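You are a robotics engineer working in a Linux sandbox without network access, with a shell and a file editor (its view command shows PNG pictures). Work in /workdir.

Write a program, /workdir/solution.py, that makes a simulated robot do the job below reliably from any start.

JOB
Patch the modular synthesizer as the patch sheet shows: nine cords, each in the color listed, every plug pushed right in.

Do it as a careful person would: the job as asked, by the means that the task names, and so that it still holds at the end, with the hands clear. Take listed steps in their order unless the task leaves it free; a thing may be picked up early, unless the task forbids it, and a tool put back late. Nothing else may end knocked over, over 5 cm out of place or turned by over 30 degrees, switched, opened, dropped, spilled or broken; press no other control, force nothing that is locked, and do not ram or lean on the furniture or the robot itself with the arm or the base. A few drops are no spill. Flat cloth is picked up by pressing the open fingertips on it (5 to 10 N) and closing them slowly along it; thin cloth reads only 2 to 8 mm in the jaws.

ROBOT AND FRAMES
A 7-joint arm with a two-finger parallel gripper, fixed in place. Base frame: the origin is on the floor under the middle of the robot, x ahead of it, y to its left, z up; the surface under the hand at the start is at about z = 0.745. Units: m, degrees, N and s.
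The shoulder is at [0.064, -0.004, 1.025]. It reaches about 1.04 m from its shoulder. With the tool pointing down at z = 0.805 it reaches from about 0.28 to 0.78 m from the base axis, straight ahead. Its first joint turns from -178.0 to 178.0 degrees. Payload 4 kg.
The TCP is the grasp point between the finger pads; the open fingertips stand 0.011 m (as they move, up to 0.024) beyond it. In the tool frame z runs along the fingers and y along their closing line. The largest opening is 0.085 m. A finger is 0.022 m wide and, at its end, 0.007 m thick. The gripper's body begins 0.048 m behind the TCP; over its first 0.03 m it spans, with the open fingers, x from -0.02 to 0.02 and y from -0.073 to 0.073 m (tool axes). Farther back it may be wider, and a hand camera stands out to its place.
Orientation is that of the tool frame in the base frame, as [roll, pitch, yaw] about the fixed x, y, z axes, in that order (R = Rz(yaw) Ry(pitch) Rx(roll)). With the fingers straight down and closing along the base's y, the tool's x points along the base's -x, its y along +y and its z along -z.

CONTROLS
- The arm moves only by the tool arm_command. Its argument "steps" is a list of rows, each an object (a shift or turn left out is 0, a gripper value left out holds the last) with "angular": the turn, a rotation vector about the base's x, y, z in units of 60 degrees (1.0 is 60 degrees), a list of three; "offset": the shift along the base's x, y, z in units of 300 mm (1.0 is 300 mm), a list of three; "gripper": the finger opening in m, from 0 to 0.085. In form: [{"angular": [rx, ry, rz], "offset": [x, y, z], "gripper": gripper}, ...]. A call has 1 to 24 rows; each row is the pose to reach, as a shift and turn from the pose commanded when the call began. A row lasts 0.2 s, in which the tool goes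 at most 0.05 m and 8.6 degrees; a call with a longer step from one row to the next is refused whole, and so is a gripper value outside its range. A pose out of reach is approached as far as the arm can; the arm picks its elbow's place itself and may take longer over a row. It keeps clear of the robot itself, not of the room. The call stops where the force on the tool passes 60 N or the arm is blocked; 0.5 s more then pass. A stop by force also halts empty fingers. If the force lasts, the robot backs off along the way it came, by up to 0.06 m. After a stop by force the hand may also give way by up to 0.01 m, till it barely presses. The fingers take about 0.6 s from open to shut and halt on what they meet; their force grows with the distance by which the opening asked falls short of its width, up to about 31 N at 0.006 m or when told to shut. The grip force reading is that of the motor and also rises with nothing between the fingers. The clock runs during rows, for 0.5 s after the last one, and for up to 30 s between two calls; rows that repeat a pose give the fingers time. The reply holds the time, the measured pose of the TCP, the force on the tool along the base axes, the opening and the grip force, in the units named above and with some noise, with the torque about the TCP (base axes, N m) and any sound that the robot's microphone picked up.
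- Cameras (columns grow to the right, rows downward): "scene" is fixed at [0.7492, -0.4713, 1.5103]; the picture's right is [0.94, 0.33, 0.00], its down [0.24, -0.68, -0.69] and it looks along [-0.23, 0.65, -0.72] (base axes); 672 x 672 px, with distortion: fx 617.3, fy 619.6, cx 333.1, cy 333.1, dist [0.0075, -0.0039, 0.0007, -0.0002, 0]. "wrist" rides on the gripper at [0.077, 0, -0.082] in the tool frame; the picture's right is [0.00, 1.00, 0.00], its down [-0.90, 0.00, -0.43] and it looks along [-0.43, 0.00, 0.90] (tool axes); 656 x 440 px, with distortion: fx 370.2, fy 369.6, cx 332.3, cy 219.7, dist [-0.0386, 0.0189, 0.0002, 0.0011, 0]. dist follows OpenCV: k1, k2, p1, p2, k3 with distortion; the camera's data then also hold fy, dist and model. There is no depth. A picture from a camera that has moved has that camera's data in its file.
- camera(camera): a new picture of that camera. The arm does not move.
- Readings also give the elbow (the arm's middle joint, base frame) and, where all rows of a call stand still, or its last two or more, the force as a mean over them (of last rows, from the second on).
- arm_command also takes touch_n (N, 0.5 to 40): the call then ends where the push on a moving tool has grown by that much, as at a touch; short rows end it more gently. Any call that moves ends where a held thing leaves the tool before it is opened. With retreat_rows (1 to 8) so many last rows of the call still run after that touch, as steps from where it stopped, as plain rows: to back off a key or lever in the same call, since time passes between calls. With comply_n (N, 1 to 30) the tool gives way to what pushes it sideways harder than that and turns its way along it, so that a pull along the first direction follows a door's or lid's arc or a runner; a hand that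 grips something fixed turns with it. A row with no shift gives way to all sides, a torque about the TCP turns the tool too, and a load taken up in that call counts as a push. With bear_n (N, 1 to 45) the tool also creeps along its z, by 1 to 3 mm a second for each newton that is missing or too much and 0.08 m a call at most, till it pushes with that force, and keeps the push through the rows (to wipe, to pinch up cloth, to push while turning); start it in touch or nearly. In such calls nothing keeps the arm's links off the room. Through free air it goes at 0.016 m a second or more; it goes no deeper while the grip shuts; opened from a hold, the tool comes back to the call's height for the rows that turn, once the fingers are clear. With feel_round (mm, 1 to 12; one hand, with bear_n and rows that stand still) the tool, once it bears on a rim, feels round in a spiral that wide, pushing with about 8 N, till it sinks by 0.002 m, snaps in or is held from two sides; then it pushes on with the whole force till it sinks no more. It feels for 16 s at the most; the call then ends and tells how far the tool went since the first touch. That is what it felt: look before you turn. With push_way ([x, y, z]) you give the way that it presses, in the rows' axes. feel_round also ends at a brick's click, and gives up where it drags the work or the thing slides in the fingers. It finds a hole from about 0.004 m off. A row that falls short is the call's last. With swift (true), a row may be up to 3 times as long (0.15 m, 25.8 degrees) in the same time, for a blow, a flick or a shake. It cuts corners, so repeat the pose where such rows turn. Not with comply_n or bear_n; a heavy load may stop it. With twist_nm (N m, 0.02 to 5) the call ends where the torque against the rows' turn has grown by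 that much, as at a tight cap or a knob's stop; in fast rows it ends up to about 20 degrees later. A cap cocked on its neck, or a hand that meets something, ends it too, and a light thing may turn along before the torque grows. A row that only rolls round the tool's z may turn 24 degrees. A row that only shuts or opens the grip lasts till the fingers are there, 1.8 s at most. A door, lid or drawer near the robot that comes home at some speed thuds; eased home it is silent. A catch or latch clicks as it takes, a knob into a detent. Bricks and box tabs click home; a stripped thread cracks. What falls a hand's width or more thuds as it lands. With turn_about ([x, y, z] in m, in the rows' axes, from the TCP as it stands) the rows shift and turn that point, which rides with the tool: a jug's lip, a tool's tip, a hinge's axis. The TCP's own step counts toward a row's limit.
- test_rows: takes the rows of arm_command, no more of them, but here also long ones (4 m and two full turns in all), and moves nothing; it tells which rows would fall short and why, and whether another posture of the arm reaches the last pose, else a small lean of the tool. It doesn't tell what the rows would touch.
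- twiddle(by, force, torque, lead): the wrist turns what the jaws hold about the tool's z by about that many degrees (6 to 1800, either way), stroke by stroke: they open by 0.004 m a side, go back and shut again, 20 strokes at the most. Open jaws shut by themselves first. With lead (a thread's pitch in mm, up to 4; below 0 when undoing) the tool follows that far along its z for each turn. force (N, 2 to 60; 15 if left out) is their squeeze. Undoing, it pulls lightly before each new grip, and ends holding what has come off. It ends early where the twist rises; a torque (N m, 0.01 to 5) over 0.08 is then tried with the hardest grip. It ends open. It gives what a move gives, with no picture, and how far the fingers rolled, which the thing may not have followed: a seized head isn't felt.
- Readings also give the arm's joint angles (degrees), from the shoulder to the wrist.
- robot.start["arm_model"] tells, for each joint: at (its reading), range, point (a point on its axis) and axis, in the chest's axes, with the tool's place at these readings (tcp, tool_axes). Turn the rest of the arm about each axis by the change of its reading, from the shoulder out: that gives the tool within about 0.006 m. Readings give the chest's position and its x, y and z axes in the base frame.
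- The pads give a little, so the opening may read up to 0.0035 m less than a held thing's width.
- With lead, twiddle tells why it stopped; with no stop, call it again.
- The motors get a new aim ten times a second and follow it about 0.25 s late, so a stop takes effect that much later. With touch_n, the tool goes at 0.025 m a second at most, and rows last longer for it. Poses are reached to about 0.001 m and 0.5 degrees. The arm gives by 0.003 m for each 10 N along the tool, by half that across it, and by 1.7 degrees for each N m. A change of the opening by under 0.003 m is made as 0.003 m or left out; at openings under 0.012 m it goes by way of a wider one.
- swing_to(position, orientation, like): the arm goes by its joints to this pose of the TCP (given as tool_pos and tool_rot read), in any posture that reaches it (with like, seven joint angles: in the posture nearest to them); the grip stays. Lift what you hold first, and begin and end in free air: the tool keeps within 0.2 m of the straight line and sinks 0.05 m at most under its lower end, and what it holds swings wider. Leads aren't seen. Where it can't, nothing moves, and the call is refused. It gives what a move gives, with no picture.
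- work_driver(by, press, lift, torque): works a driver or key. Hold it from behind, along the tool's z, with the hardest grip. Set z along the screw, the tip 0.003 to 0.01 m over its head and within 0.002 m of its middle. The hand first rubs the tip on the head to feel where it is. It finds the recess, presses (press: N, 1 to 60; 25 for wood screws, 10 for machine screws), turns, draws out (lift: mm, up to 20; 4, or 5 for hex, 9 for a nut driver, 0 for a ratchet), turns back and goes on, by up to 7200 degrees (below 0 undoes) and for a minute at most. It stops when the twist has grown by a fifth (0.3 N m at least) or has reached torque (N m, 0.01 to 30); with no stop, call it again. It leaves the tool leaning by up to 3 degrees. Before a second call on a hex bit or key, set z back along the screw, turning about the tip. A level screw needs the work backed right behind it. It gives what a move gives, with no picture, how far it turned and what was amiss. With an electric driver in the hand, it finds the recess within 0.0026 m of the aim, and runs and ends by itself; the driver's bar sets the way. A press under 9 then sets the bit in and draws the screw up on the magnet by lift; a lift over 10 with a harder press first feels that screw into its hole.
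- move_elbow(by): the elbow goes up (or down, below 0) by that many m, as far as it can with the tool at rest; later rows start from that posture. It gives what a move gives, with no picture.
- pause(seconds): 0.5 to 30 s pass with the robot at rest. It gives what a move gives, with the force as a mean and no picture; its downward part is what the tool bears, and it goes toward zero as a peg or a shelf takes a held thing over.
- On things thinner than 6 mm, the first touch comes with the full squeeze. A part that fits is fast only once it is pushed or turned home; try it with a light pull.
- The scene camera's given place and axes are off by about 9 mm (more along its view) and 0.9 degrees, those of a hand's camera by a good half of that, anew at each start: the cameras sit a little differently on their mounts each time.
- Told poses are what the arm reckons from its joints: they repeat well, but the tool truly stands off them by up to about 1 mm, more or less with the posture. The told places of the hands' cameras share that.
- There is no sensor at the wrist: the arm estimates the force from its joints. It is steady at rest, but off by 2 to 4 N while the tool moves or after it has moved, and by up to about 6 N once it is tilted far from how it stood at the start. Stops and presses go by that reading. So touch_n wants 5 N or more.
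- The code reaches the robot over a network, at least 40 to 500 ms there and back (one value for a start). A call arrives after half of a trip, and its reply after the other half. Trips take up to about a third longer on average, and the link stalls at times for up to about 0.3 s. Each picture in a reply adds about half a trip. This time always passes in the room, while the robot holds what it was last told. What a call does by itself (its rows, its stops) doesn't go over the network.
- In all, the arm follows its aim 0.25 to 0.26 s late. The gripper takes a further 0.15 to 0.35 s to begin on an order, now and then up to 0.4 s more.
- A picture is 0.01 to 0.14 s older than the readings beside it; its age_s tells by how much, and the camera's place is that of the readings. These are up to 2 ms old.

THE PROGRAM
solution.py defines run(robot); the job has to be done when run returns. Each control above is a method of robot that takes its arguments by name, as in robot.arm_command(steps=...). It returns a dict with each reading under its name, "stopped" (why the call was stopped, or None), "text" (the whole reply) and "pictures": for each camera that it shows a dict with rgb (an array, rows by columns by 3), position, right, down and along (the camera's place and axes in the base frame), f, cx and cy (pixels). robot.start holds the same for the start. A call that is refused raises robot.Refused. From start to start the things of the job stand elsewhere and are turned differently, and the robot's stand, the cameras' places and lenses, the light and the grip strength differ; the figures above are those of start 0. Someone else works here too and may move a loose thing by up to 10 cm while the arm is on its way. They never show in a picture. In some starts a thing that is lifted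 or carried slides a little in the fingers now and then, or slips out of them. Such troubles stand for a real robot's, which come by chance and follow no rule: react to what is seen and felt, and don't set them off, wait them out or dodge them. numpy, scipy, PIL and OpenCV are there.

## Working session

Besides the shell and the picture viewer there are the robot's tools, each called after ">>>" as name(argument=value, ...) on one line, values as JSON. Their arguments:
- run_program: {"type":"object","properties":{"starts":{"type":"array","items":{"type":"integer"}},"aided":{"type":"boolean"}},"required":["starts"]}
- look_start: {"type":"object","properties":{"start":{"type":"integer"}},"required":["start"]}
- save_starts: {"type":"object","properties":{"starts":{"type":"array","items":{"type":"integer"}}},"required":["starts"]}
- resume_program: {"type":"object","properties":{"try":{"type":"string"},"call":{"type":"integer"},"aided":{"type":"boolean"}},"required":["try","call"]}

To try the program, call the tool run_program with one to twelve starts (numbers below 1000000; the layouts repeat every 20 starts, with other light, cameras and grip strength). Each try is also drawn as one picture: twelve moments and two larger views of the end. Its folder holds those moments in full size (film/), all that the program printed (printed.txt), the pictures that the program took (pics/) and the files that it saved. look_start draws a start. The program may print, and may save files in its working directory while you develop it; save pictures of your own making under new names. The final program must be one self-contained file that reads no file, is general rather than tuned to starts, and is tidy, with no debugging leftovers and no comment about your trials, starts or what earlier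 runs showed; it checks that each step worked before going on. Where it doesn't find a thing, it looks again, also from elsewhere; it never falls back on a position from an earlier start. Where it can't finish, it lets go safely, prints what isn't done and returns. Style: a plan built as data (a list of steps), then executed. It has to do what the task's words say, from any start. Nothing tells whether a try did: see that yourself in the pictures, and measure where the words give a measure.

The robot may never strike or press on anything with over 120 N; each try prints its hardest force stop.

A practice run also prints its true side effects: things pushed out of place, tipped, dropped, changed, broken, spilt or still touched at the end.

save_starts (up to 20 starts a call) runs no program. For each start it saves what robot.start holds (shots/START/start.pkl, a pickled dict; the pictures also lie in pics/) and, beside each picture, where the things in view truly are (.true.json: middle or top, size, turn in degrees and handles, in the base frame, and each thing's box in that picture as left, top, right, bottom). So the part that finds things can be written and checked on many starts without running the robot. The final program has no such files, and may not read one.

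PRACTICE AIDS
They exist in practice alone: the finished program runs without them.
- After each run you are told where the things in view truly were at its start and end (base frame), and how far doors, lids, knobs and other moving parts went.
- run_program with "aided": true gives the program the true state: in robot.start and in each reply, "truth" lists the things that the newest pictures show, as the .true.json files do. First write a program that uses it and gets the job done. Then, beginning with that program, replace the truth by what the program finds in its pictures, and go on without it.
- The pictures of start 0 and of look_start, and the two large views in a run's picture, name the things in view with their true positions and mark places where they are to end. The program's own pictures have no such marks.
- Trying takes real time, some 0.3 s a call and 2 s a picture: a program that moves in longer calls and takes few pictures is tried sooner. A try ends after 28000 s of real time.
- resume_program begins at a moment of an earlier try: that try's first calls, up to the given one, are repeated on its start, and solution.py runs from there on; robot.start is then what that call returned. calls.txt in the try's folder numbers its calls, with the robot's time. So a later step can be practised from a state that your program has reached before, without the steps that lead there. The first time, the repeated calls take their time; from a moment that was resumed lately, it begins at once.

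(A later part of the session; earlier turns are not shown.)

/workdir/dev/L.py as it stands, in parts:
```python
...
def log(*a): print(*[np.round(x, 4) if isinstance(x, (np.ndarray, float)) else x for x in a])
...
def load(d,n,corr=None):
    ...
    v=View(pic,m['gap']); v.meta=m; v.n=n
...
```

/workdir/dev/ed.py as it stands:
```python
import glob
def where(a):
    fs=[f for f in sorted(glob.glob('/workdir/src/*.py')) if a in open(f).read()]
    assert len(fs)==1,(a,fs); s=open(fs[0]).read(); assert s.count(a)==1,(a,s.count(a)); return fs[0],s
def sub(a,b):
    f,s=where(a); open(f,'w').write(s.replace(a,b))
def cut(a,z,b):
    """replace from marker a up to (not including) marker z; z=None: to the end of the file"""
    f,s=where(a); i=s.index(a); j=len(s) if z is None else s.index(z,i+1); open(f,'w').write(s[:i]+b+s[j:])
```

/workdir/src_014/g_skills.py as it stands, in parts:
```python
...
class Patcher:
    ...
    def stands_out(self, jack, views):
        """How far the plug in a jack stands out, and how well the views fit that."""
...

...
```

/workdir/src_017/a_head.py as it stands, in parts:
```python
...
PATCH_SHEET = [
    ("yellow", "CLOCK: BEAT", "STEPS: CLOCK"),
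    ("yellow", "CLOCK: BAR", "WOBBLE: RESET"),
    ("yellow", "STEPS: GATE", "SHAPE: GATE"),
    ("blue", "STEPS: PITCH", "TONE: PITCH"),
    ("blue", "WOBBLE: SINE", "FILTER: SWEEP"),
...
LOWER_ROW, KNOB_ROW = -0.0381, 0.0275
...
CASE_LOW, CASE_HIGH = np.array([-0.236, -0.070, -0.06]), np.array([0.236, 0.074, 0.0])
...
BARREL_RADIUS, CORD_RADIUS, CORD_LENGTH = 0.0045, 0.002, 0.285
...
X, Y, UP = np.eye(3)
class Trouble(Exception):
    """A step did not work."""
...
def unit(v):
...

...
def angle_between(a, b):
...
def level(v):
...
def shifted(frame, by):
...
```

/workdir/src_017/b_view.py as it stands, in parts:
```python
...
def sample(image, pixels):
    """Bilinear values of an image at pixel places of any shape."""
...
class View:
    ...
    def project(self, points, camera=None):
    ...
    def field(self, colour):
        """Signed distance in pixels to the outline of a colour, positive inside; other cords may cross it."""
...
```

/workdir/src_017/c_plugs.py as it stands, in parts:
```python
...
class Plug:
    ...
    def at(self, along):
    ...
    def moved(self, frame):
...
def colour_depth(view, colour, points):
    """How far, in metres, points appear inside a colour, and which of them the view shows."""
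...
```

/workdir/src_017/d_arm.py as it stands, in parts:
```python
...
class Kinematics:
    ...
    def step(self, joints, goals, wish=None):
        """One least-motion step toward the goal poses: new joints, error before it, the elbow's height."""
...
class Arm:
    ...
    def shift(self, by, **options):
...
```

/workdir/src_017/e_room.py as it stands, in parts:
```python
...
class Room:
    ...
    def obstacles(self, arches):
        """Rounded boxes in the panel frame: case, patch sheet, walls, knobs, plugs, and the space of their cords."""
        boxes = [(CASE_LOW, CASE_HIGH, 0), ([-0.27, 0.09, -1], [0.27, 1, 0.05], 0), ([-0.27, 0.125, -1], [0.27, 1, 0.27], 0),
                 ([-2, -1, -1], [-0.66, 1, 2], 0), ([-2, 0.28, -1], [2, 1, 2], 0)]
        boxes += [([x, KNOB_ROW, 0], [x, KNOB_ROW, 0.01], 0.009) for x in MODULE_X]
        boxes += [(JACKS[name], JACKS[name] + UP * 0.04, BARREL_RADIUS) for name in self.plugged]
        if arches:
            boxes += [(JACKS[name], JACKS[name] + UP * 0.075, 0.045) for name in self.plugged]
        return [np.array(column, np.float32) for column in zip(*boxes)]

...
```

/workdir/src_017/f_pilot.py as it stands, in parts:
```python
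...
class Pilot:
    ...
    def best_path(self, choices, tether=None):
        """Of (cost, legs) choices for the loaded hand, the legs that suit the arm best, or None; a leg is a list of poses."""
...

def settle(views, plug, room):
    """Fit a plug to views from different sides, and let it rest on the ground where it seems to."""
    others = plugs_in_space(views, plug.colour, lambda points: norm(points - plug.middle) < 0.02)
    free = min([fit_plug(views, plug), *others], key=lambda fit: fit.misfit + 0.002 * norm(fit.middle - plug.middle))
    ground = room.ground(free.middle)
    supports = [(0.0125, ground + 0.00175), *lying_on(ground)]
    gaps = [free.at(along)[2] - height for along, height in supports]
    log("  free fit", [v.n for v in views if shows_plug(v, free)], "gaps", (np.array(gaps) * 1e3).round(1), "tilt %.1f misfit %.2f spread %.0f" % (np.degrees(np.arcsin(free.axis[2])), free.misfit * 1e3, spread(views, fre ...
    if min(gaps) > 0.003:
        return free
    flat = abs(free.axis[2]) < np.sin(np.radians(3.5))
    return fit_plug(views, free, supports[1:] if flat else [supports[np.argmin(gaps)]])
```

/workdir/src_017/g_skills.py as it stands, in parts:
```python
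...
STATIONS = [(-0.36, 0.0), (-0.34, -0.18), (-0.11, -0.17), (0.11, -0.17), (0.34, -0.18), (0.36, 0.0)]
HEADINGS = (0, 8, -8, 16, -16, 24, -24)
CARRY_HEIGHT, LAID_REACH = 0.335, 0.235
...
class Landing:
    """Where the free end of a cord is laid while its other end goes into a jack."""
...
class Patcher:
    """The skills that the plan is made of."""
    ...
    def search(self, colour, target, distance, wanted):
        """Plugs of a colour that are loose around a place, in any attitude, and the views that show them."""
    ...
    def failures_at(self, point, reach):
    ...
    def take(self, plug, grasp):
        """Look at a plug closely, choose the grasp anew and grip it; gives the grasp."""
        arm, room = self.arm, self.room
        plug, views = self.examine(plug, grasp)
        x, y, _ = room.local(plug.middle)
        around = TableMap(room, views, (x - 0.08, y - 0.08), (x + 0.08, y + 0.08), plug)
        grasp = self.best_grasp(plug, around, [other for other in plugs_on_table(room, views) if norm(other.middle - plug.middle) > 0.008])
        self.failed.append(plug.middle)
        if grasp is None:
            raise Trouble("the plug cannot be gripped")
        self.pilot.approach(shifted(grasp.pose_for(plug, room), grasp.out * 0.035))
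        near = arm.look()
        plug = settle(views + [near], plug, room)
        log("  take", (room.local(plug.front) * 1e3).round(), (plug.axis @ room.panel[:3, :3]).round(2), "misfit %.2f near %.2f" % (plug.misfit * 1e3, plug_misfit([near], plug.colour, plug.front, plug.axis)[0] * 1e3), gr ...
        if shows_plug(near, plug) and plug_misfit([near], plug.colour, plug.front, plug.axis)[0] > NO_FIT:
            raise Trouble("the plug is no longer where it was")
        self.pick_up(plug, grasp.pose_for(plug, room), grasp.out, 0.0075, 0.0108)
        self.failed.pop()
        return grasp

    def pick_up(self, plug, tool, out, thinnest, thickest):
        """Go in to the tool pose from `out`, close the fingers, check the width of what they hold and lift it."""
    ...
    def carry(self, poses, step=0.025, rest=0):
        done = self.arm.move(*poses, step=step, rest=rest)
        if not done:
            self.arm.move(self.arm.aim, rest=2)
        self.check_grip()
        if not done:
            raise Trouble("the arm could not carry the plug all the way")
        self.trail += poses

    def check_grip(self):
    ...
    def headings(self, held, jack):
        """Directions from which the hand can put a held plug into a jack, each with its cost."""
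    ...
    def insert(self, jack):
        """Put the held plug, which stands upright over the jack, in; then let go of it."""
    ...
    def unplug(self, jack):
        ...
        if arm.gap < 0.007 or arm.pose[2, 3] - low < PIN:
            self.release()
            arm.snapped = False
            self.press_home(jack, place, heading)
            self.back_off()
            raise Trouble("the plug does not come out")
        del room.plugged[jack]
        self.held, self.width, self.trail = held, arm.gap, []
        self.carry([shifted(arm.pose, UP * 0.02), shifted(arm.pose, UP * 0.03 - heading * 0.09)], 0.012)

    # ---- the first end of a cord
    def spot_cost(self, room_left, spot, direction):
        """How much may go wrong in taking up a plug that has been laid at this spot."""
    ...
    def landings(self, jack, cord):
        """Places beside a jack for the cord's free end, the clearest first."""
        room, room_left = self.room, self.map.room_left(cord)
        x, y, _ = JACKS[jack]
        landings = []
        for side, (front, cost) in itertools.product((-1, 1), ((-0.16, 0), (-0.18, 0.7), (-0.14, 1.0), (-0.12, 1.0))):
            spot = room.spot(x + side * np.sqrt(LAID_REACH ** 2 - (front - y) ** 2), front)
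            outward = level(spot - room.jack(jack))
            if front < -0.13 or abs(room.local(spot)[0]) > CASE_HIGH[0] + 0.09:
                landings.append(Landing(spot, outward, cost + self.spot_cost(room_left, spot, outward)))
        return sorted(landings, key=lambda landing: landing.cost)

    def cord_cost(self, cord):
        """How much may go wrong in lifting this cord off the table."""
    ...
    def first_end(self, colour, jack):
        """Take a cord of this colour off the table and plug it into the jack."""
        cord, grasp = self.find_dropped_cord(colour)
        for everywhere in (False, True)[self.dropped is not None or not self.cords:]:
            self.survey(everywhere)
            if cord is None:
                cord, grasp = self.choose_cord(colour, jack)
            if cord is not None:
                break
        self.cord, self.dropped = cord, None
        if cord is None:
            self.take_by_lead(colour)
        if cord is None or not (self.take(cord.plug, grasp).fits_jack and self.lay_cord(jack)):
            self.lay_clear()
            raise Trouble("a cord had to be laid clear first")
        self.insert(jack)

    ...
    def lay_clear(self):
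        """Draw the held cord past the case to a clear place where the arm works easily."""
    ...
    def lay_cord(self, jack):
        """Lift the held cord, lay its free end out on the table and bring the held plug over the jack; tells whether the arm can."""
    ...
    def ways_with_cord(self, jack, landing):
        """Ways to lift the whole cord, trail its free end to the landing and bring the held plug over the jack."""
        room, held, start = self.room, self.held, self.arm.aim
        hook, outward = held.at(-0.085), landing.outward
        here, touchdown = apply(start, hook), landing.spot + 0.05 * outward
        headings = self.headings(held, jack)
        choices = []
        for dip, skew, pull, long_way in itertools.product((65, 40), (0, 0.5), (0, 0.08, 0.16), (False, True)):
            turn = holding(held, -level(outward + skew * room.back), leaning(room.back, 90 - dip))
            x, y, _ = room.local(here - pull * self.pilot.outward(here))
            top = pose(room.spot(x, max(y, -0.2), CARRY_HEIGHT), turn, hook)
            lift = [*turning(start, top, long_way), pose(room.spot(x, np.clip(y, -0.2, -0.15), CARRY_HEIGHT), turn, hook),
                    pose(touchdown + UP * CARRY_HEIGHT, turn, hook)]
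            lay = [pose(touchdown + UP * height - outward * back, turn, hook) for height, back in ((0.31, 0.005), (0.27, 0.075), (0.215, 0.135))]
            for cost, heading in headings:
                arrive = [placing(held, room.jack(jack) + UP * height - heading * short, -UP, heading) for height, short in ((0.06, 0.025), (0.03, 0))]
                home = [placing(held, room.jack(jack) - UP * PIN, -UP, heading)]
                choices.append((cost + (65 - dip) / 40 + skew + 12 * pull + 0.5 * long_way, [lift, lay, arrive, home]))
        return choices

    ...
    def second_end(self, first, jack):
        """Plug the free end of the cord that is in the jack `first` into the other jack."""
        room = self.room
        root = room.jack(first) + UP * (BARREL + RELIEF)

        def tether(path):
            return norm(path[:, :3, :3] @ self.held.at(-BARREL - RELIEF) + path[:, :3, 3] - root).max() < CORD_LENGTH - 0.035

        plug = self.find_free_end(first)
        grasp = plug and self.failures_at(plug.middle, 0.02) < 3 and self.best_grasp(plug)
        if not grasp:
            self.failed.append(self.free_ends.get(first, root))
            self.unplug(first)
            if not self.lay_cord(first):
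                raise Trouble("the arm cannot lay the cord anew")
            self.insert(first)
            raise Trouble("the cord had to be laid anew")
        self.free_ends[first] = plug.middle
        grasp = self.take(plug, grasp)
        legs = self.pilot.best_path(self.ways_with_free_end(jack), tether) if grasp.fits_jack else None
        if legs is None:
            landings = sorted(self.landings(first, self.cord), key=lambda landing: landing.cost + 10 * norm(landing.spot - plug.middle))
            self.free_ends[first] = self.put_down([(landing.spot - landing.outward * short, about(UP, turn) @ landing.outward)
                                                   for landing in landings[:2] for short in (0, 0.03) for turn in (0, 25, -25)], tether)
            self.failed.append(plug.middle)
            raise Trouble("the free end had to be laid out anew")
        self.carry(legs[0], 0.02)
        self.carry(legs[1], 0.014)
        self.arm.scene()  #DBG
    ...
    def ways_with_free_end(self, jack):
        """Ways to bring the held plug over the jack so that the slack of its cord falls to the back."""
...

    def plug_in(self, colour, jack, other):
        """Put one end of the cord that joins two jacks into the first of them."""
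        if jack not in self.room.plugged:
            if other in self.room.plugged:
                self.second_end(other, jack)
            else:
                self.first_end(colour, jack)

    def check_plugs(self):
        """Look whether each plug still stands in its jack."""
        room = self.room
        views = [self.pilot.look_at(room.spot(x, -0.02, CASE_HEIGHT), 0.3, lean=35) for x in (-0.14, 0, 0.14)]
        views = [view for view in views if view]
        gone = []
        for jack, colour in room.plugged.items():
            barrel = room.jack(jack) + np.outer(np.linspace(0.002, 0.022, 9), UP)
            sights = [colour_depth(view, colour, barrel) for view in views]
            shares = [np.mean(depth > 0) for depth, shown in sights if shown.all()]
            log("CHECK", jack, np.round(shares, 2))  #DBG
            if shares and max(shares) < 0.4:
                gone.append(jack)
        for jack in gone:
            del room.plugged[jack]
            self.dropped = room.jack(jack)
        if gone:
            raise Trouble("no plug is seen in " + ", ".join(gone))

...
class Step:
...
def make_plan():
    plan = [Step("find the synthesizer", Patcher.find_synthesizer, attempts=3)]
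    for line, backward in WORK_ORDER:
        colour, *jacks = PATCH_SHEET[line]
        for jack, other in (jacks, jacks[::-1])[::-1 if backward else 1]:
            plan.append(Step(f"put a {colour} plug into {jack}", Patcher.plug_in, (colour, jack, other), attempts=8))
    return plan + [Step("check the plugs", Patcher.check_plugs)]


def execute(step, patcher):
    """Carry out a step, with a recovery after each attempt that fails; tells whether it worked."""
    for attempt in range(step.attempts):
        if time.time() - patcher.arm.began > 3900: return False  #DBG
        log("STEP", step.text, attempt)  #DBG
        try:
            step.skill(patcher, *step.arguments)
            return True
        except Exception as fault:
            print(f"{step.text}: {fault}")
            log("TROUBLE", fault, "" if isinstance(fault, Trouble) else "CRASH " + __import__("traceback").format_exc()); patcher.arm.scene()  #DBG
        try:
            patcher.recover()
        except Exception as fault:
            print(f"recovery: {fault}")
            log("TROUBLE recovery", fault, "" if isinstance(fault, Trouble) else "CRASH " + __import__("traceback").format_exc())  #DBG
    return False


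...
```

```bash
cd /workdir/dev; cat > e1.py <<'E'
from ed import *
# 1 landings
cut('''        landings = []
        for side, (front, cost) in''','''        return sorted(landings, key=lambda landing: landing.cost)''','''        landings = []
        for angle in np.radians([39, 46, 53, 60, -39, -46, -53, -60]):
            across, front = x + LAID_REACH * np.sin(angle), y - LAID_REACH * np.cos(angle)
            spot, beside = room.spot(across, front), abs(across) > CASE_HIGH[0] + 0.09
            outward = level(spot - room.jack(jack))
            if front > -0.205 and (front < -0.13 or beside):
                cost = max(40 * abs(front + 0.19) - 1.5 * beside, 0) + self.spot_cost(room_left, spot, outward)
                landings.append(Landing(spot, outward, cost))
''')
# 2 post-grip check
sub('''def settle(views, plug, room):''','''def stands_out(view, plug):
    """How much farther than it should a gripped plug's barrel seems to reach along the pin."""
    along = np.arange(-0.004, 0.02, 0.00025)
    coloured = sample(view.field(plug.colour), view.project(plug.at(along))) > 0
    rim = BARREL_RADIUS / np.tan(np.radians(angle_between(plug.axis, plug.front - view.place)))
    return along[np.argmin(np.append(coloured[:-1], False))] - rim


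def settle(views, plug, room):''')
sub('''choose the grasp anew and grip it; gives the grasp."""''','''choose the grasp anew and grip it; tells whether it is now held fit for a jack."""''')
sub('''        self.failed.pop()
        return grasp
''','''        self.failed.pop()
        log("  stands out", stands_out(arm.view, self.held.moved(arm.view.tool)) * 1e3)  #DBG
        return grasp.fits_jack and stands_out(arm.view, self.held.moved(arm.view.tool)) < 0.0035
''')
sub('''not (self.take(cord.plug, grasp).fits_jack and self.lay_cord(jack))''','''not (self.take(cord.plug, grasp) and self.lay_cord(jack))''')
sub('''        grasp = self.take(plug, grasp)
        legs = self.pilot.best_path(self.ways_with_free_end(jack), tether) if grasp.fits_jack else None
''','''        legs = self.pilot.best_path(self.ways_with_free_end(jack), tether) if self.take(plug, grasp) else None
''')
# 3 abort when the plug starts to turn out of the fingers
sub('''            self.check_grip()
            if depth > 0.007 or give''','''            self.check_grip()
            if depth < 0.005 and arm.gap < self.width - 0.0003:
                raise Trouble("the plug gives way in the fingers")
            if depth > 0.007 or give''')
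# 4 unplug retreat
sub('''        self.carry([shifted(arm.pose, UP * 0.02), shifted(arm.pose, UP * 0.03 - heading * 0.09)], 0.012)
''','''        self.carry([shifted(arm.pose, UP * 0.02)], 0.012)
        arm.shift(UP * 0.01 - heading * 0.09, step=0.012)
        self.check_grip()
        self.trail = [arm.aim]
''')
sub('''            if not self.lay_cord(first):
                raise Trouble("the arm cannot lay the cord anew")
            self.insert(first)
''','''            if self.lay_cord(first):
                self.insert(first)
            else:
                self.lay_clear()
''')
# 5 one step for each cord
cut('''    def plug_in(self, colour, jack, other):''','''    def check_plugs(self):''','''    def patch(self, colour, first, second):
        """Join two jacks with a cord of this colour, going on from whichever end is in already."""
        plugged = self.room.plugged
        if first not in plugged and second not in plugged:
            self.first_end(colour, first)
        for done, jack in ((first, second), (second, first)):
            if jack not in plugged:
                self.second_end(done, jack)

''')
cut('''        colour, *jacks = PATCH_SHEET[line]
        for jack, other in''','''    return plan + [Step(''','''        colour, *jacks = PATCH_SHEET[line]
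        first, second = jacks[::-1] if backward else jacks
        plan.append(Step(f"join {first} and {second} in {colour}", Patcher.patch, (colour, first, second), attempts=14))
''')
sub('''        """Take a cord of this colour off the table and plug it into the jack."""
''','''        """Take a cord of this colour off the table and plug it into the jack."""
        log("STEP put a", colour, "plug into", jack, 1)  #DBG
''')
sub('''into the other jack."""
''','''into the other jack."""
        log("STEP put a", self.room.plugged[first], "plug into", jack, 2)  #DBG
''')
sub('''log("STEP", step.text, attempt)''','''log("PLAN", step.text, attempt)''')
sub('began > 3900','began > 6500')
# 6 headings
sub('HEADINGS = (0, 8, -8, 16, -16, 24, -24)','HEADINGS = (0, 8, -8, 16, -16, 24, -24, 32, -32, 42, -42)')
sub('''        headings = self.headings(held, jack)
        choices = []''','''        headings = [(cost + max(40 - angle_between(-heading, outward), 0) / 10, heading) for cost, heading in self.headings(held, jack)]
        choices = []''')
# 7 knobs
sub('[x, KNOB_ROW, 0.01], 0.009)','[x, KNOB_ROW, 0.018], 0.009)')
sub('self.failures_at(plug.middle, 0.02) < 3 and','self.failures_at(plug.middle, 0.02) < 2 and')
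E
python e1.py && cat > t51.py <<'E'
from L import *
out=[]
for d in sorted(glob.glob('/workdir/runs/01[57]_start*')):
    text=open(d+'/log.txt').read()
    for m in re.finditer(r'#(\d+) look [^\n]*\n  held \[([^\]]*)\] \[([^\]]*)\] (\S+)',text):
        col=re.findall(r'^STEP put a (\w+)',text[:m.start()],re.M)[-1]; f=np.array(m[2].split(),float); a=np.array(m[3].split(),float)
        if a[0]>-0.8 or a[2]<0.15 or float(m[4])<0.007: continue
        v=load(d,int(m[1])); p=Plug(col,f*[1,0,1],unit(a*[1,0,1]))
        e=stands_out(v,p.moved(v.tool))*1e3
        rest=text[m.end():]; r=re.search(r'^(RESULT [^\n]*|TROUBLE[^\n]*)',rest,re.M)
        o=re.search(r'\(([-\d.]+), ([-\d.]+)\)',r[1]) if r else None
        es=[]
        if r:
            for n in re.findall(r'#(\d+) look [^\n]*\n  panel moved',rest[:r.start()])[:2]:
                w=load(d,int(n)); es.append(round(stands_out(w,p.moved(w.tool))*1e3,1))
        out.append((e,d[-11:],int(m[1]),col,float(m[4]),round(a[2],2),es,o[0] if o else r[1][:40] if r else ''))
e=np.array([o[0] for o in out]); print(len(e),np.percentile(e,[1,5,25,50,75,95,99]))
for o in sorted(out)[-10:]: print('%.1f'%o[0],*o[1:])
print('--- not straight in, or changed')
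for o in sorted(out):
    if (o[-1]!='(0, 0)' and 'laid' not in o[-1]) or (o[6] and min(abs(x-o[0]) for x in o[6])>1.6): print('%.1f'%o[0],*o[1:])
E
python t51.py
```

```text
294 [-12.9431 -12.4624  -9.6251   0.9069   1.5459   2.8021   3.4574]
3.1 /015_start7 791 red 0.0092 0.38 [np.float64(2.3), np.float64(2.3)] TROUBLE the panel is not where it was
3.1 /015_start7 588 yellow 0.0092 0.37 [np.float64(1.6), np.float64(1.4)] (0, 0)
3.1 /015_start7 2477 red 0.0092 0.5 [np.float64(8.1)] TROUBLE the panel is not where it was
3.2 /015_start7 2308 red 0.0092 0.38 [np.float64(11.4)] TROUBLE the panel is not where it was
3.2 015_start12 331 blue 0.0093 0.38 [np.float64(-9.5), np.float64(-10.3)] (0, 0)
3.3 /015_start5 1376 red 0.0094 0.38 [np.float64(2.6), np.float64(2.6)] (1.8, 0)
3.4 /015_start3 100 yellow 0.0092 0.37 [np.float64(2.7), np.float64(2.7)] (0, 0)
3.9 /015_start7 841 red 0.0092 0.38 [np.float64(2.4), np.float64(2.4)] (-1.8, 0)
10.8 017_start25 609 yellow 0.0092 0.38 [np.float64(9.3), np.float64(9.3)] (3.6, 0)
11.4 017_start27 398 red 0.0088 0.37 [np.float64(11.4), np.float64(11.4)] TROUBLE the plug slipped from the finger
--- not straight in, or changed
-14.8 015_start14 259 yellow 0.0092 0.5 [np.float64(-0.0), np.float64(-0.8)] (0, 0)
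-13.1 /015_start3 776 yellow 0.0092 0.38 [np.float64(-0.9), np.float64(-0.9)] (0, 0)
-13.1 /015_start3 1030 blue 0.0092 0.38 [np.float64(10.7), np.float64(10.7)] (0, 0)
-12.9 017_start25 1271 blue 0.0092 0.38 [np.float64(5.3), np.float64(5.6)] TROUBLE the plug slipped from the finger
-12.7 017_start25 1152 blue 0.0092 0.37 [np.float64(-1.2), np.float64(-0.5)] (1.8, 0)
-12.6 /015_start7 1292 blue 0.0092 0.37 [np.float64(0.1), np.float64(1.1)] TROUBLE the panel is not where it was
-12.6 /015_start2 1440 red 0.0093 0.38 [np.float64(0.4), np.float64(0.4)] (0, 0)
-12.5 /015_start7 1327 blue 0.0092 0.38 [np.float64(0.5), np.float64(0.5)] (-1.8, 0)
-12.5 /015_start2 1004 blue 0.0093 0.38 [np.float64(0.5), np.float64(0.2)] (1.8, 0)
-12.5 017_start24 346 blue 0.0093 0.38 [np.float64(-1.8), np.float64(-1.8)] (0, 0)
-12.5 /015_start5 186 yellow 0.0094 0.38 [np.float64(4.2), np.float64(3.2)] (3.6, 0)
-12.5 /015_start2 328 blue 0.0093 0.37 [np.float64(-7.0), np.float64(-7.0)] (0, 0)
-12.5 /015_start5 1499 yellow 0.0094 0.38 [] 
-12.5 015_start12 556 red 0.0093 0.37 [np.float64(-0.2), np.float64(-0.5)] (0, 0)
-12.5 /015_start7 1508 blue 0.0092 0.37 [np.float64(-1.2), np.float64(-4.2)] (0, 0)
-12.5 017_start24 1032 blue 0.0093 0.38 [np.float64(-5.2), np.float64(-3.7)] (0, 0)
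-12.4 017_start25 1417 blue 0.0092 0.38 [np.float64(-12.4), np.float64(-12.4)] (-1.8, 0)
-12.4 /015_start5 1188 blue 0.0094 0.37 [np.float64(-9.9), np.float64(-9.4)] (0, 0)
-12.4 /015_start7 2398 red 0.0096 0.38 [np.float64(11.4)] TROUBLE the panel is not where it was
-12.3 /015_start7 355 red 0.0092 0.38 [np.float64(1.4), np.float64(1.4)] (0, 0)
-12.3 017_start24 1162 red 0.0093 0.38 [np.float64(-0.3), np.float64(0.4)] (0.9, 1.6)
-12.3 017_start24 122 yellow 0.0093 0.37 [np.float64(-0.8), np.float64(-0.8)] (0, 0)
-12.3 017_start24 478 yellow 0.0093 0.37 [np.float64(-2.1), np.float64(-3.8)] (0, 0)
-12.3 015_start12 89 yellow 0.0093 0.37 [np.float64(0.2), np.float64(-0.1)] (0, 0)
-12.2 015_start12 193 red 0.0093 0.37 [np.float64(0.0), np.float64(0.0)] (0, 0)
-12.2 /015_start4 437 yellow 0.0092 0.38 [np.float64(-1.2), np.float64(-1.2)] (0, 0)
-12.2 017_start24 248 red 0.0093 0.37 [np.float64(-0.4), np.float64(-0.2)] (0, 0)
-12.1 /015_start5 376 blue 0.0094 0.37 [np.float64(-0.9), np.float64(-0.1)] (0, 0)
-12.1 /015_start7 1238 blue 0.0092 0.37 [np.float64(-1.9), np.float64(-6.4)] (0, 0)
-12.1 017_start22 487 yellow 0.0091 0.38 [np.float64(-2.6), np.float64(-0.9)] (0, 0)
-12.1 015_start14 965 yellow 0.0092 0.37 [np.float64(1.6), np.float64(1.6)] (1.8, 0)
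-12.1 017_start22 845 yellow 0.0091 0.37 [np.float64(0.1), np.float64(0.9)] (0, 0)
-12.1 015_start12 718 yellow 0.0093 0.37 [np.float64(-0.3), np.float64(-1.1)] (0, 0)
-12.1 017_start22 384 blue 0.0091 0.37 [np.float64(-6.8), np.float64(-7.3)] (0, 0)
-12.0 017_start22 1181 red 0.0091 0.37 [np.float64(1.5), np.float64(1.2)] (0, 0)
-12.0 /015_start4 104 yellow 0.0092 0.38 [np.float64(0.2), np.float64(-0.0)] (0, 0)
-12.0 017_start22 117 yellow 0.0091 0.38 [np.float64(-0.5), np.float64(-0.5)] (0, 0)
-12.0 /015_start4 324 blue 0.0092 0.38 [np.float64(-0.5), np.float64(-0.5)] (0, 0)
-12.0 /015_start4 1599 red 0.0092 0.38 [np.float64(1.3), np.float64(0.3)] (0, 0)
-12.0 017_start20 1350 blue 0.0094 0.38 [np.float64(-10.0), np.float64(-0.7)] (0, 0)
-12.0 017_start24 977 blue 0.0093 0.37 [np.float64(-8.0), np.float64(-8.0)] (0, 0)
-12.0 /015_start4 552 red 0.0092 0.37 [np.float64(2.5), np.float64(1.8)] (0, 0)
-11.9 017_start22 1050 blue 0.0091 0.37 [np.float64(-1.4), np.float64(-1.4)] (0, 0)
-11.9 017_start32 841 yellow 0.0091 0.38 [np.float64(-0.4), np.float64(-0.4)] (0, 0)
-11.9 017_start32 445 blue 0.0091 0.38 [np.float64(-6.7), np.float64(-7.9)] (0, 0)
-11.9 017_start32 103 yellow 0.0091 0.38 [np.float64(0.9), np.float64(1.1)] (0, 0)
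-11.9 017_start22 776 yellow 0.0091 0.38 [np.float64(-0.9), np.float64(-0.1)] (0, 0)
-11.8 017_start22 597 red 0.0091 0.38 [np.float64(-0.1), np.float64(-0.6)] (0, 0)
-11.8 017_start32 549 yellow 0.0091 0.37 [np.float64(0.2), np.float64(-0.0)] (0, 0)
-11.8 017_start22 1107 red 0.0091 0.38 [np.float64(0.5), np.float64(0.7)] (0, 0)
-11.7 017_start32 699 red 0.0091 0.38 [np.float64(0.8), np.float64(0.5)] (0, 0)
-11.7 017_start32 1052 blue 0.0091 0.37 [np.float64(-8.7), np.float64(-6.7)] (0, 0)
-11.7 017_start27 910 yellow 0.0091 0.37 [np.float64(-0.9), np.float64(-0.9)] (0, 0)
-11.5 017_start27 1675 blue 0.0091 0.37 [np.float64(-0.5), np.float64(-0.5)] (0, 0)
-11.5 017_start32 217 red 0.0091 0.37 [np.float64(0.5), np.float64(-0.0)] (0, 0)
-11.5 017_start27 1753 blue 0.0091 0.38 [np.float64(-9.0), np.float64(-8.7)] (0, 0)
-11.3 017_start24 886 blue 0.0093 0.38 [np.float64(-7.8), np.float64(0.9)] (0, 0)
-10.6 /015_start3 666 red 0.0092 0.24 [np.float64(0.1), np.float64(0.1)] (0, 0)
-10.6 /015_start3 427 blue 0.0092 0.24 [np.float64(-0.9), np.float64(-0.4)] (0, 0)
-10.2 015_start12 1088 blue 0.0093 0.24 [np.float64(-1.2), np.float64(-1.2)] (0, 0)
-7.9 /015_start2 880 blue 0.0093 0.37 [np.float64(-2.4), np.float64(-2.4)] (3.6, 0)
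-1.3 017_start27 771 blue 0.0091 0.38 [np.float64(1.2), np.float64(1.2)] (0, 0)
-1.3 /015_start0 432 blue 0.0092 0.37 [np.float64(0.5), np.float64(-3.5)] (0, 0)
-0.5 017_start20 293 yellow 0.0094 0.38 [np.float64(1.0), np.float64(1.7)] TROUBLE the plug slipped from the finger
-0.5 /015_start7 1751 red 0.0092 0.37 [np.float64(0.0), np.float64(0.3)] TROUBLE the panel is not where it was
-0.4 015_start12 1399 red 0.0093 0.37 [np.float64(2.1), np.float64(1.4)] (0, 0)
-0.3 017_start32 895 blue 0.0091 0.38 [np.float64(-8.8), np.float64(-7.8)] (0, 0)
-0.1 017_start32 945 blue 0.0091 0.37 [np.float64(-7.6), np.float64(-2.6)] (0, 0)
-0.0 /015_start7 1896 red 0.0092 0.38 [np.float64(-0.0)] TROUBLE the panel is not where it was
-0.0 /015_start7 1946 red 0.0096 0.38 [np.float64(1.0)] TROUBLE the panel is not where it was
0.2 015_start12 453 yellow 0.0093 0.37 [np.float64(-2.8), np.float64(-6.1)] (0, 0)
0.2 017_start24 836 blue 0.0093 0.37 [np.float64(-7.5), np.float64(-1.5)] (0, 0)
0.2 /015_start7 931 red 0.0092 0.38 [np.float64(0.5)] TROUBLE the panel is not where it was
0.3 015_start14 579 blue 0.0092 0.37 [np.float64(1.0), np.float64(1.0)] (1.8, 0)
0.3 /015_start3 314 blue 0.0092 0.37 [np.float64(-3.2), np.float64(-2.2)] (0, 0)
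0.3 017_start20 1247 blue 0.0094 0.24 [np.float64(-8.7), np.float64(-8.2)] (0, 0)
0.5 017_start20 1400 blue 0.0094 0.38 [np.float64(11.5), np.float64(11.5)] (0, 0)
0.5 /015_start4 877 blue 0.0092 0.37 [np.float64(-7.5), np.float64(-7.7)] (0, 0)
0.6 015_start14 695 yellow 0.0092 0.38 [np.float64(-2.7), np.float64(-3.4)] (0, 0)
0.6 017_start25 821 red 0.0092 0.37 [np.float64(1.1), np.float64(1.1)] (1.8, 0)
0.6 017_start27 1805 blue 0.0091 0.37 [np.float64(-2.2), np.float64(-6.2)] (0, 0)
0.6 /015_start4 269 blue 0.0092 0.37 [np.float64(-0.4), np.float64(-0.2)] (1.8, 0)
0.6 /015_start5 1240 blue 0.0094 0.38 [np.float64(-11.1), np.float64(-10.9)] (0, 0)
0.7 015_start14 134 yellow 0.0092 0.38 [np.float64(0.9), np.float64(0.9)] TROUBLE the pin does not find the jack
0.7 /015_start5 503 blue 0.0094 0.37 [np.float64(-8.8), np.float64(-8.5)] (0, 0)
0.7 /015_start4 737 blue 0.0092 0.38 [np.float64(-9.8), np.float64(-9.8)] (0, 0)
0.8 /015_start0 1431 red 0.0092 0.37 [np.float64(2.6), np.float64(2.6)] (1.8, 0)
0.8 017_start25 1039 blue 0.0092 0.37 [np.float64(2.6), np.float64(2.1)] (3.6, 0)
0.9 /015_start3 975 blue 0.0092 0.38 [np.float64(-1.6), np.float64(-0.9)] (0, 0)
0.9 /015_start7 1018 red 0.0092 0.38 [np.float64(1.6), np.float64(-0.1)] TROUBLE the panel is not where it was
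0.9 015_start14 473 blue 0.0092 0.38 [np.float64(-5.1), np.float64(-3.6)] (0, 0)
0.9 015_start12 1337 red 0.0093 0.37 [np.float64(2.4), np.float64(2.4)] (1.8, 0)
1.0 /015_start7 1801 red 0.0092 0.38 [np.float64(1.0)] TROUBLE the panel is not where it was
1.0 /015_start5 699 red 0.0094 0.37 [np.float64(3.0), np.float64(3.5)] (1.8, 0)
1.0 /015_start0 1082 blue 0.0092 0.37 [np.float64(-4.5), np.float64(-4.5)] (0, 0)
1.0 /015_start0 377 blue 0.0092 0.38 [np.float64(-8.2), np.float64(-6.2)] (0, 0)
1.0 /015_start4 206 red 0.0092 0.38 [np.float64(1.0), np.float64(1.0)] (1.8, 0)
1.1 017_start22 992 blue 0.0091 0.38 [np.float64(-6.2), np.float64(-6.2)] (1.8, 0)
1.1 017_start20 899 yellow 0.0094 0.37 [np.float64(-0.7), np.float64(-0.7)] (0, 0)
1.1 017_start32 35 yellow 0.0091 0.38 [np.float64(-0.9), np.float64(-0.9)] (0, 0)
1.2 /015_start3 176 red 0.0092 0.37 [np.float64(4.4), np.float64(3.7)] (1.8, 0)
1.2 /015_start7 2217 red 0.0092 0.38 [np.float64(2.2)] TROUBLE the panel is not where it was
1.2 017_start27 1609 blue 0.0091 0.38 [np.float64(-7.6), np.float64(-7.3)] (1.8, 0)
1.2 017_start32 273 blue 0.0091 0.38 [np.float64(-1.1), np.float64(-0.3)] (-1.8, 0)
1.3 /015_start3 33 yellow 0.0092 0.38 [np.float64(-0.5), np.float64(-1.5)] (0, 0)
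1.3 015_start12 33 yellow 0.0093 0.38 [np.float64(-2.7), np.float64(-1.2)] (0, 0)
1.3 /015_start5 647 yellow 0.0094 0.37 [np.float64(-1.7), np.float64(-4.2)] (0, 0)
1.3 015_start12 276 blue 0.0093 0.38 [np.float64(-11.4), np.float64(-10.9)] (0, 0)
1.4 /015_start5 31 yellow 0.0094 0.37 [np.float64(-1.1), np.float64(-1.4)] (0, 0)
1.4 /015_start7 1093 yellow 0.0092 0.38 [np.float64(-0.3), np.float64(-0.6)] (0, 0)
1.4 /015_start2 510 red 0.0093 0.38 [np.float64(4.2), np.float64(4.4)] (3.6, 0)
1.4 /015_start5 1135 blue 0.0094 0.37 [np.float64(-1.8), np.float64(-1.1)] (0, 0)
1.5 015_start14 1025 blue 0.0092 0.38 [np.float64(-0.8), np.float64(0.7)] (1.8, 0)
1.5 /015_start0 486 yellow 0.0092 0.38 [np.float64(-0.8), np.float64(-1.0)] (-1.8, 0)
1.5 /015_start7 1703 red 0.0092 0.38 [np.float64(2.7), np.float64(2.5)] TROUBLE the panel is not where it was
1.5 /015_start0 1031 blue 0.0092 0.37 [np.float64(-8.8), np.float64(-8.0)] (0, 0)
1.5 017_start20 843 blue 0.0094 0.37 [np.float64(2.0), np.float64(2.0)] (1.8, 0)
1.5 017_start24 788 yellow 0.0093 0.38 [np.float64(-0.2), np.float64(-0.5)] (0, 0)
1.6 /015_start7 963 red 0.0092 0.37 [np.float64(11.3)] TROUBLE the panel is not where it was
1.7 017_start20 1001 red 0.0094 0.38 [np.float64(-0.1), np.float64(-0.1)] (0, 0)
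1.7 017_start25 461 yellow 0.0092 0.37 [np.float64(-0.1), np.float64(-0.1)] (0, 0)
1.7 /015_start7 1170 yellow 0.0092 0.37 [np.float64(0.7), np.float64(0.7)] (1.8, 0)
1.7 /015_start2 803 blue 0.0093 0.38 [np.float64(-9.3), np.float64(-9.3)] (0, 0)
1.7 /015_start2 1344 red 0.0093 0.37 [np.float64(3.2), np.float64(3.2)] (1.8, 0)
1.7 /015_start0 586 yellow 0.0092 0.38 [np.float64(-0.8), np.float64(-0.5)] (0, 0)
1.8 017_start24 397 yellow 0.0093 0.37 [np.float64(0.0), np.float64(0.0)] (0, 0)
1.9 /015_start7 1426 blue 0.0092 0.37 [np.float64(-8.6), np.float64(-10.4)] (1.8, 0)
1.9 015_start14 1137 blue 0.0092 0.37 [np.float64(-1.6), np.float64(-0.6)] (0, 0)
1.9 /015_start5 814 yellow 0.0094 0.37 [np.float64(-1.3), np.float64(-1.3)] (3.6, 0)
1.9 /015_start0 714 red 0.0092 0.37 [np.float64(0.2), np.float64(0.2)] (0, 0)
1.9 017_start22 433 yellow 0.0091 0.38 [np.float64(-0.6), np.float64(-0.3)] (0, 0)
2.0 017_start25 1209 blue 0.0092 0.37 [np.float64(-6.8), np.float64(-6.3)] (1.8, 0)
2.0 /015_start4 1418 red 0.0092 0.38 [np.float64(6.5), np.float64(6.5)] TROUBLE the pin does not find the jack
2.1 017_start20 33 yellow 0.0094 0.37 [np.float64(-0.2), np.float64(-0.2)] (0, 0)
2.1 017_start22 34 yellow 0.0091 0.38 [np.float64(-1.1), np.float64(-1.9)] (0, 0)
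2.2 /015_start3 1103 red 0.0092 0.38 [np.float64(-1.8), np.float64(-2.1)] (0, 0)
2.2 /015_start4 380 yellow 0.0092 0.37 [np.float64(0.7), np.float64(0.5)] (1.8, 0)
2.3 017_start22 292 blue 0.0091 0.38 [np.float64(-0.2), np.float64(-0.2)] (0, 0)
2.3 017_start25 32 yellow 0.0092 0.38 [np.float64(-1.7), np.float64(-1.2)] (0, 0)
2.3 /015_start5 594 yellow 0.0094 0.38 [np.float64(-0.2), np.float64(-0.9)] (0, 0)
2.3 /015_start0 639 red 0.0092 0.38 [np.float64(-0.2), np.float64(-0.2)] (0, 0)
2.3 017_start25 989 yellow 0.0092 0.37 [np.float64(-0.2), np.float64(-0.2)] (0, 0)
2.4 /015_start7 1653 red 0.0092 0.37 [np.float64(1.4)] TROUBLE the panel is not where it was
2.4 015_start14 34 yellow 0.0092 0.38 [] TROUBLE the arm could not carry the plug
2.4 /015_start2 277 blue 0.0093 0.38 [np.float64(-6.8), np.float64(-6.3)] (0, 0)
2.5 /015_start2 949 blue 0.0093 0.38 [np.float64(-7.8), np.float64(-0.5)] (0, 0)
2.5 /015_start7 742 red 0.0092 0.38 [np.float64(1.5)] TROUBLE the panel is not where it was
2.5 /015_start0 802 yellow 0.0096 0.38 [np.float64(0.5), np.float64(0.7)] (0, 0)
2.5 /015_start7 144 yellow 0.0092 0.38 [] TROUBLE there is no place to put the plu
2.5 /015_start7 694 red 0.0092 0.37 [np.float64(-12.2)] TROUBLE the panel is not where it was
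2.5 015_start12 404 yellow 0.0093 0.38 [np.float64(-1.0), np.float64(-0.5)] (0, 0)
2.6 017_start27 1012 red 0.0091 0.38 [np.float64(1.3), np.float64(1.6)] (1.8, 0)
2.6 017_start25 1502 red 0.0092 0.37 [] TROUBLE the plug slipped from the finger
2.7 015_start14 639 yellow 0.0092 0.5 [np.float64(0.2), np.float64(-0.8)] (0, 0)
2.7 /015_start0 33 yellow 0.0092 0.38 [np.float64(-1.0), np.float64(-1.3)] (0, 0)
2.8 /015_start2 382 yellow 0.0093 0.37 [np.float64(1.0), np.float64(1.0)] (0, 0)
2.8 017_start27 965 red 0.0091 0.38 [np.float64(10.1)] TROUBLE the panel is not where it was 
2.8 /015_start7 409 blue 0.0092 0.38 [np.float64(-5.9), np.float64(0.3)] (0, 0)
2.8 /015_start7 31 yellow 0.0092 0.37 [np.float64(0.6), np.float64(1.1)] (0, 0)
2.9 017_start25 901 yellow 0.0092 0.37 [np.float64(0.4), np.float64(0.4)] (1.8, 0)
2.9 017_start22 169 red 0.0091 0.38 [np.float64(0.4), np.float64(0.4)] (0, 0)
3.1 /015_start7 791 red 0.0092 0.38 [np.float64(2.3), np.float64(2.3)] TROUBLE the panel is not where it was
3.1 /015_start7 2477 red 0.0092 0.5 [np.float64(8.1)] TROUBLE the panel is not where it was
3.2 /015_start7 2308 red 0.0092 0.38 [np.float64(11.4)] TROUBLE the panel is not where it was
3.2 015_start12 331 blue 0.0093 0.38 [np.float64(-9.5), np.float64(-10.3)] (0, 0)
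3.3 /015_start5 1376 red 0.0094 0.38 [np.float64(2.6), np.float64(2.6)] (1.8, 0)
3.9 /015_start7 841 red 0.0092 0.38 [np.float64(2.4), np.float64(2.4)] (-1.8, 0)
10.8 017_start25 609 yellow 0.0092 0.38 [np.float64(9.3), np.float64(9.3)] (3.6, 0)
11.4 017_start27 398 red 0.0088 0.37 [np.float64(11.4), np.float64(11.4)] TROUBLE the plug slipped from the finger
```

```bash
cd /workdir/dev; cat > e2.py <<'E'
from ed import *
cut('''def stands_out(view, plug):''','''def settle(views''','''def ends_in_time(view, plug):
    """Whether the colour of a gripped plug ends about where its barrel should; if not, it has moved in the fingers."""
    rim = BARREL_RADIUS / np.tan(np.radians(angle_between(plug.axis, plug.front - view.place)))
    return colour_depth(view, plug.colour, plug.at(rim + np.linspace(0.002, 0.0045, 6)))[0].min() < 0


''')
sub('''        log("  stands out", stands_out(arm.view, self.held.moved(arm.view.tool)) * 1e3)  #DBG
        return grasp.fits_jack and stands_out(arm.view, self.held.moved(arm.view.tool)) < 0.0035
''','''        log("  ends in time", grasp.fits_jack, ends_in_time(arm.view, self.held.moved(arm.view.tool)))  #DBG
        return grasp.fits_jack and ends_in_time(arm.view, self.held.moved(arm.view.tool))
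''')
E
python e2.py; cat > t51.py <<'E'
from L import *
n=0
for d in sorted(glob.glob('/workdir/runs/01[57]_start*')):
    text=open(d+'/log.txt').read()
    for m in re.finditer(r'#(\d+) look [^\n]*\n  held \[([^\]]*)\] \[([^\]]*)\] (\S+)',text):
        col=re.findall(r'^STEP put a (\w+)',text[:m.start()],re.M)[-1]; f=np.array(m[2].split(),float); a=np.array(m[3].split(),float)
        if a[0]>-0.8 or a[2]<0.15 or float(m[4])<0.007: continue
        v=load(d,int(m[1])); p=Plug(col,f*[1,0,1],unit(a*[1,0,1])); n+=1
        r=re.search(r'^(RESULT [^\n]*|TROUBLE[^\n]*)',text[m.end():],re.M)
        if not ends_in_time(v,p.moved(v.tool)): print(d[-11:],m[1],r[1][:60])
print(n)
E
python t51.py; python t50.py 2>&1 | grep -E "legs 4|landing|CLOCK" | head -24
```

```text
/015_start7 2398 TROUBLE the panel is not where it was
017_start25 609 RESULT SHAPE: GATE NO SNAP (3.6, 0) load 21.9 surface -0.005
017_start25 1271 TROUBLE the plug slipped from the fingers 
017_start27 398 TROUBLE the plug slipped from the fingers 
294
CLOCK: BAR [  0.  64.  23.  48. -33.  90. -28.] shoulder [-0.2626 -0.5493  0.2295] [0.0, 0.7, 0.7, 1.3, 1.3, 2.0, 2.0, 2.7, 2.7, 3.5, 3.5]
 landing [-0.358  -0.2013]
    legs 4 ok 1 [-158.  -62. -152.  114.  -94.   92.  171.] 4.0 elbow 1.17
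 landing [-0.3767 -0.1795]
    legs 4 ok 1 [-162.  -60. -159.  114.  -92.   86.  171.] 4.0 elbow 1.17
 landing [-0.3925 -0.1556]
    legs 4 ok 5 [-14.  66. -31. 131.  58. -47.  26.] 6.0 elbow 1.17
 landing [-0.0013 -0.1795]
    legs 4 ok 15 [ 125.   93.   73.  133.   21.  -22. -120.] 17.0 elbow 1.21
CLOCK: BAR [ 35.  47.  41.  94. -46.  65. -28.] shoulder [-0.2626 -0.5493  0.2295] [0.0, 0.7, 0.7, 1.3, 1.3, 2.0, 2.0, 2.7, 2.7, 3.5, 3.5]
 landing [-0.358  -0.2013]
    legs 4 ok 12 [-36.  90. -67. 123. -19.  -6. 120.] 26.0 elbow 1.17
 landing [-0.3767 -0.1795]
    legs 4 ok 12 [-36.  90. -67. 123. -16.  -6. 117.] 33.0 elbow 1.14
 landing [-0.3925 -0.1556]
    legs 4 ok 23 [-36.  90. -67. 123. -16.  -6. 117.] 33.0 elbow 1.13
 landing [-0.0013 -0.1795]
    legs 4 ok 18 [118.  79.  59. 132. -28. -24. -64.] 17.0 elbow 1.24
```

```bash
cd /workdir; cat src/*.py > solution.py; python -c "import solution" && python -m pyflakes solution.py 2>&1 | head; cp -r src src_018; df -h /workdir | tail -1; du -sh runs
```

```text
python3.13: No module named pyflakes
/dev/vda        252G  7.8G   74G  10% /
6.3G	runs
```

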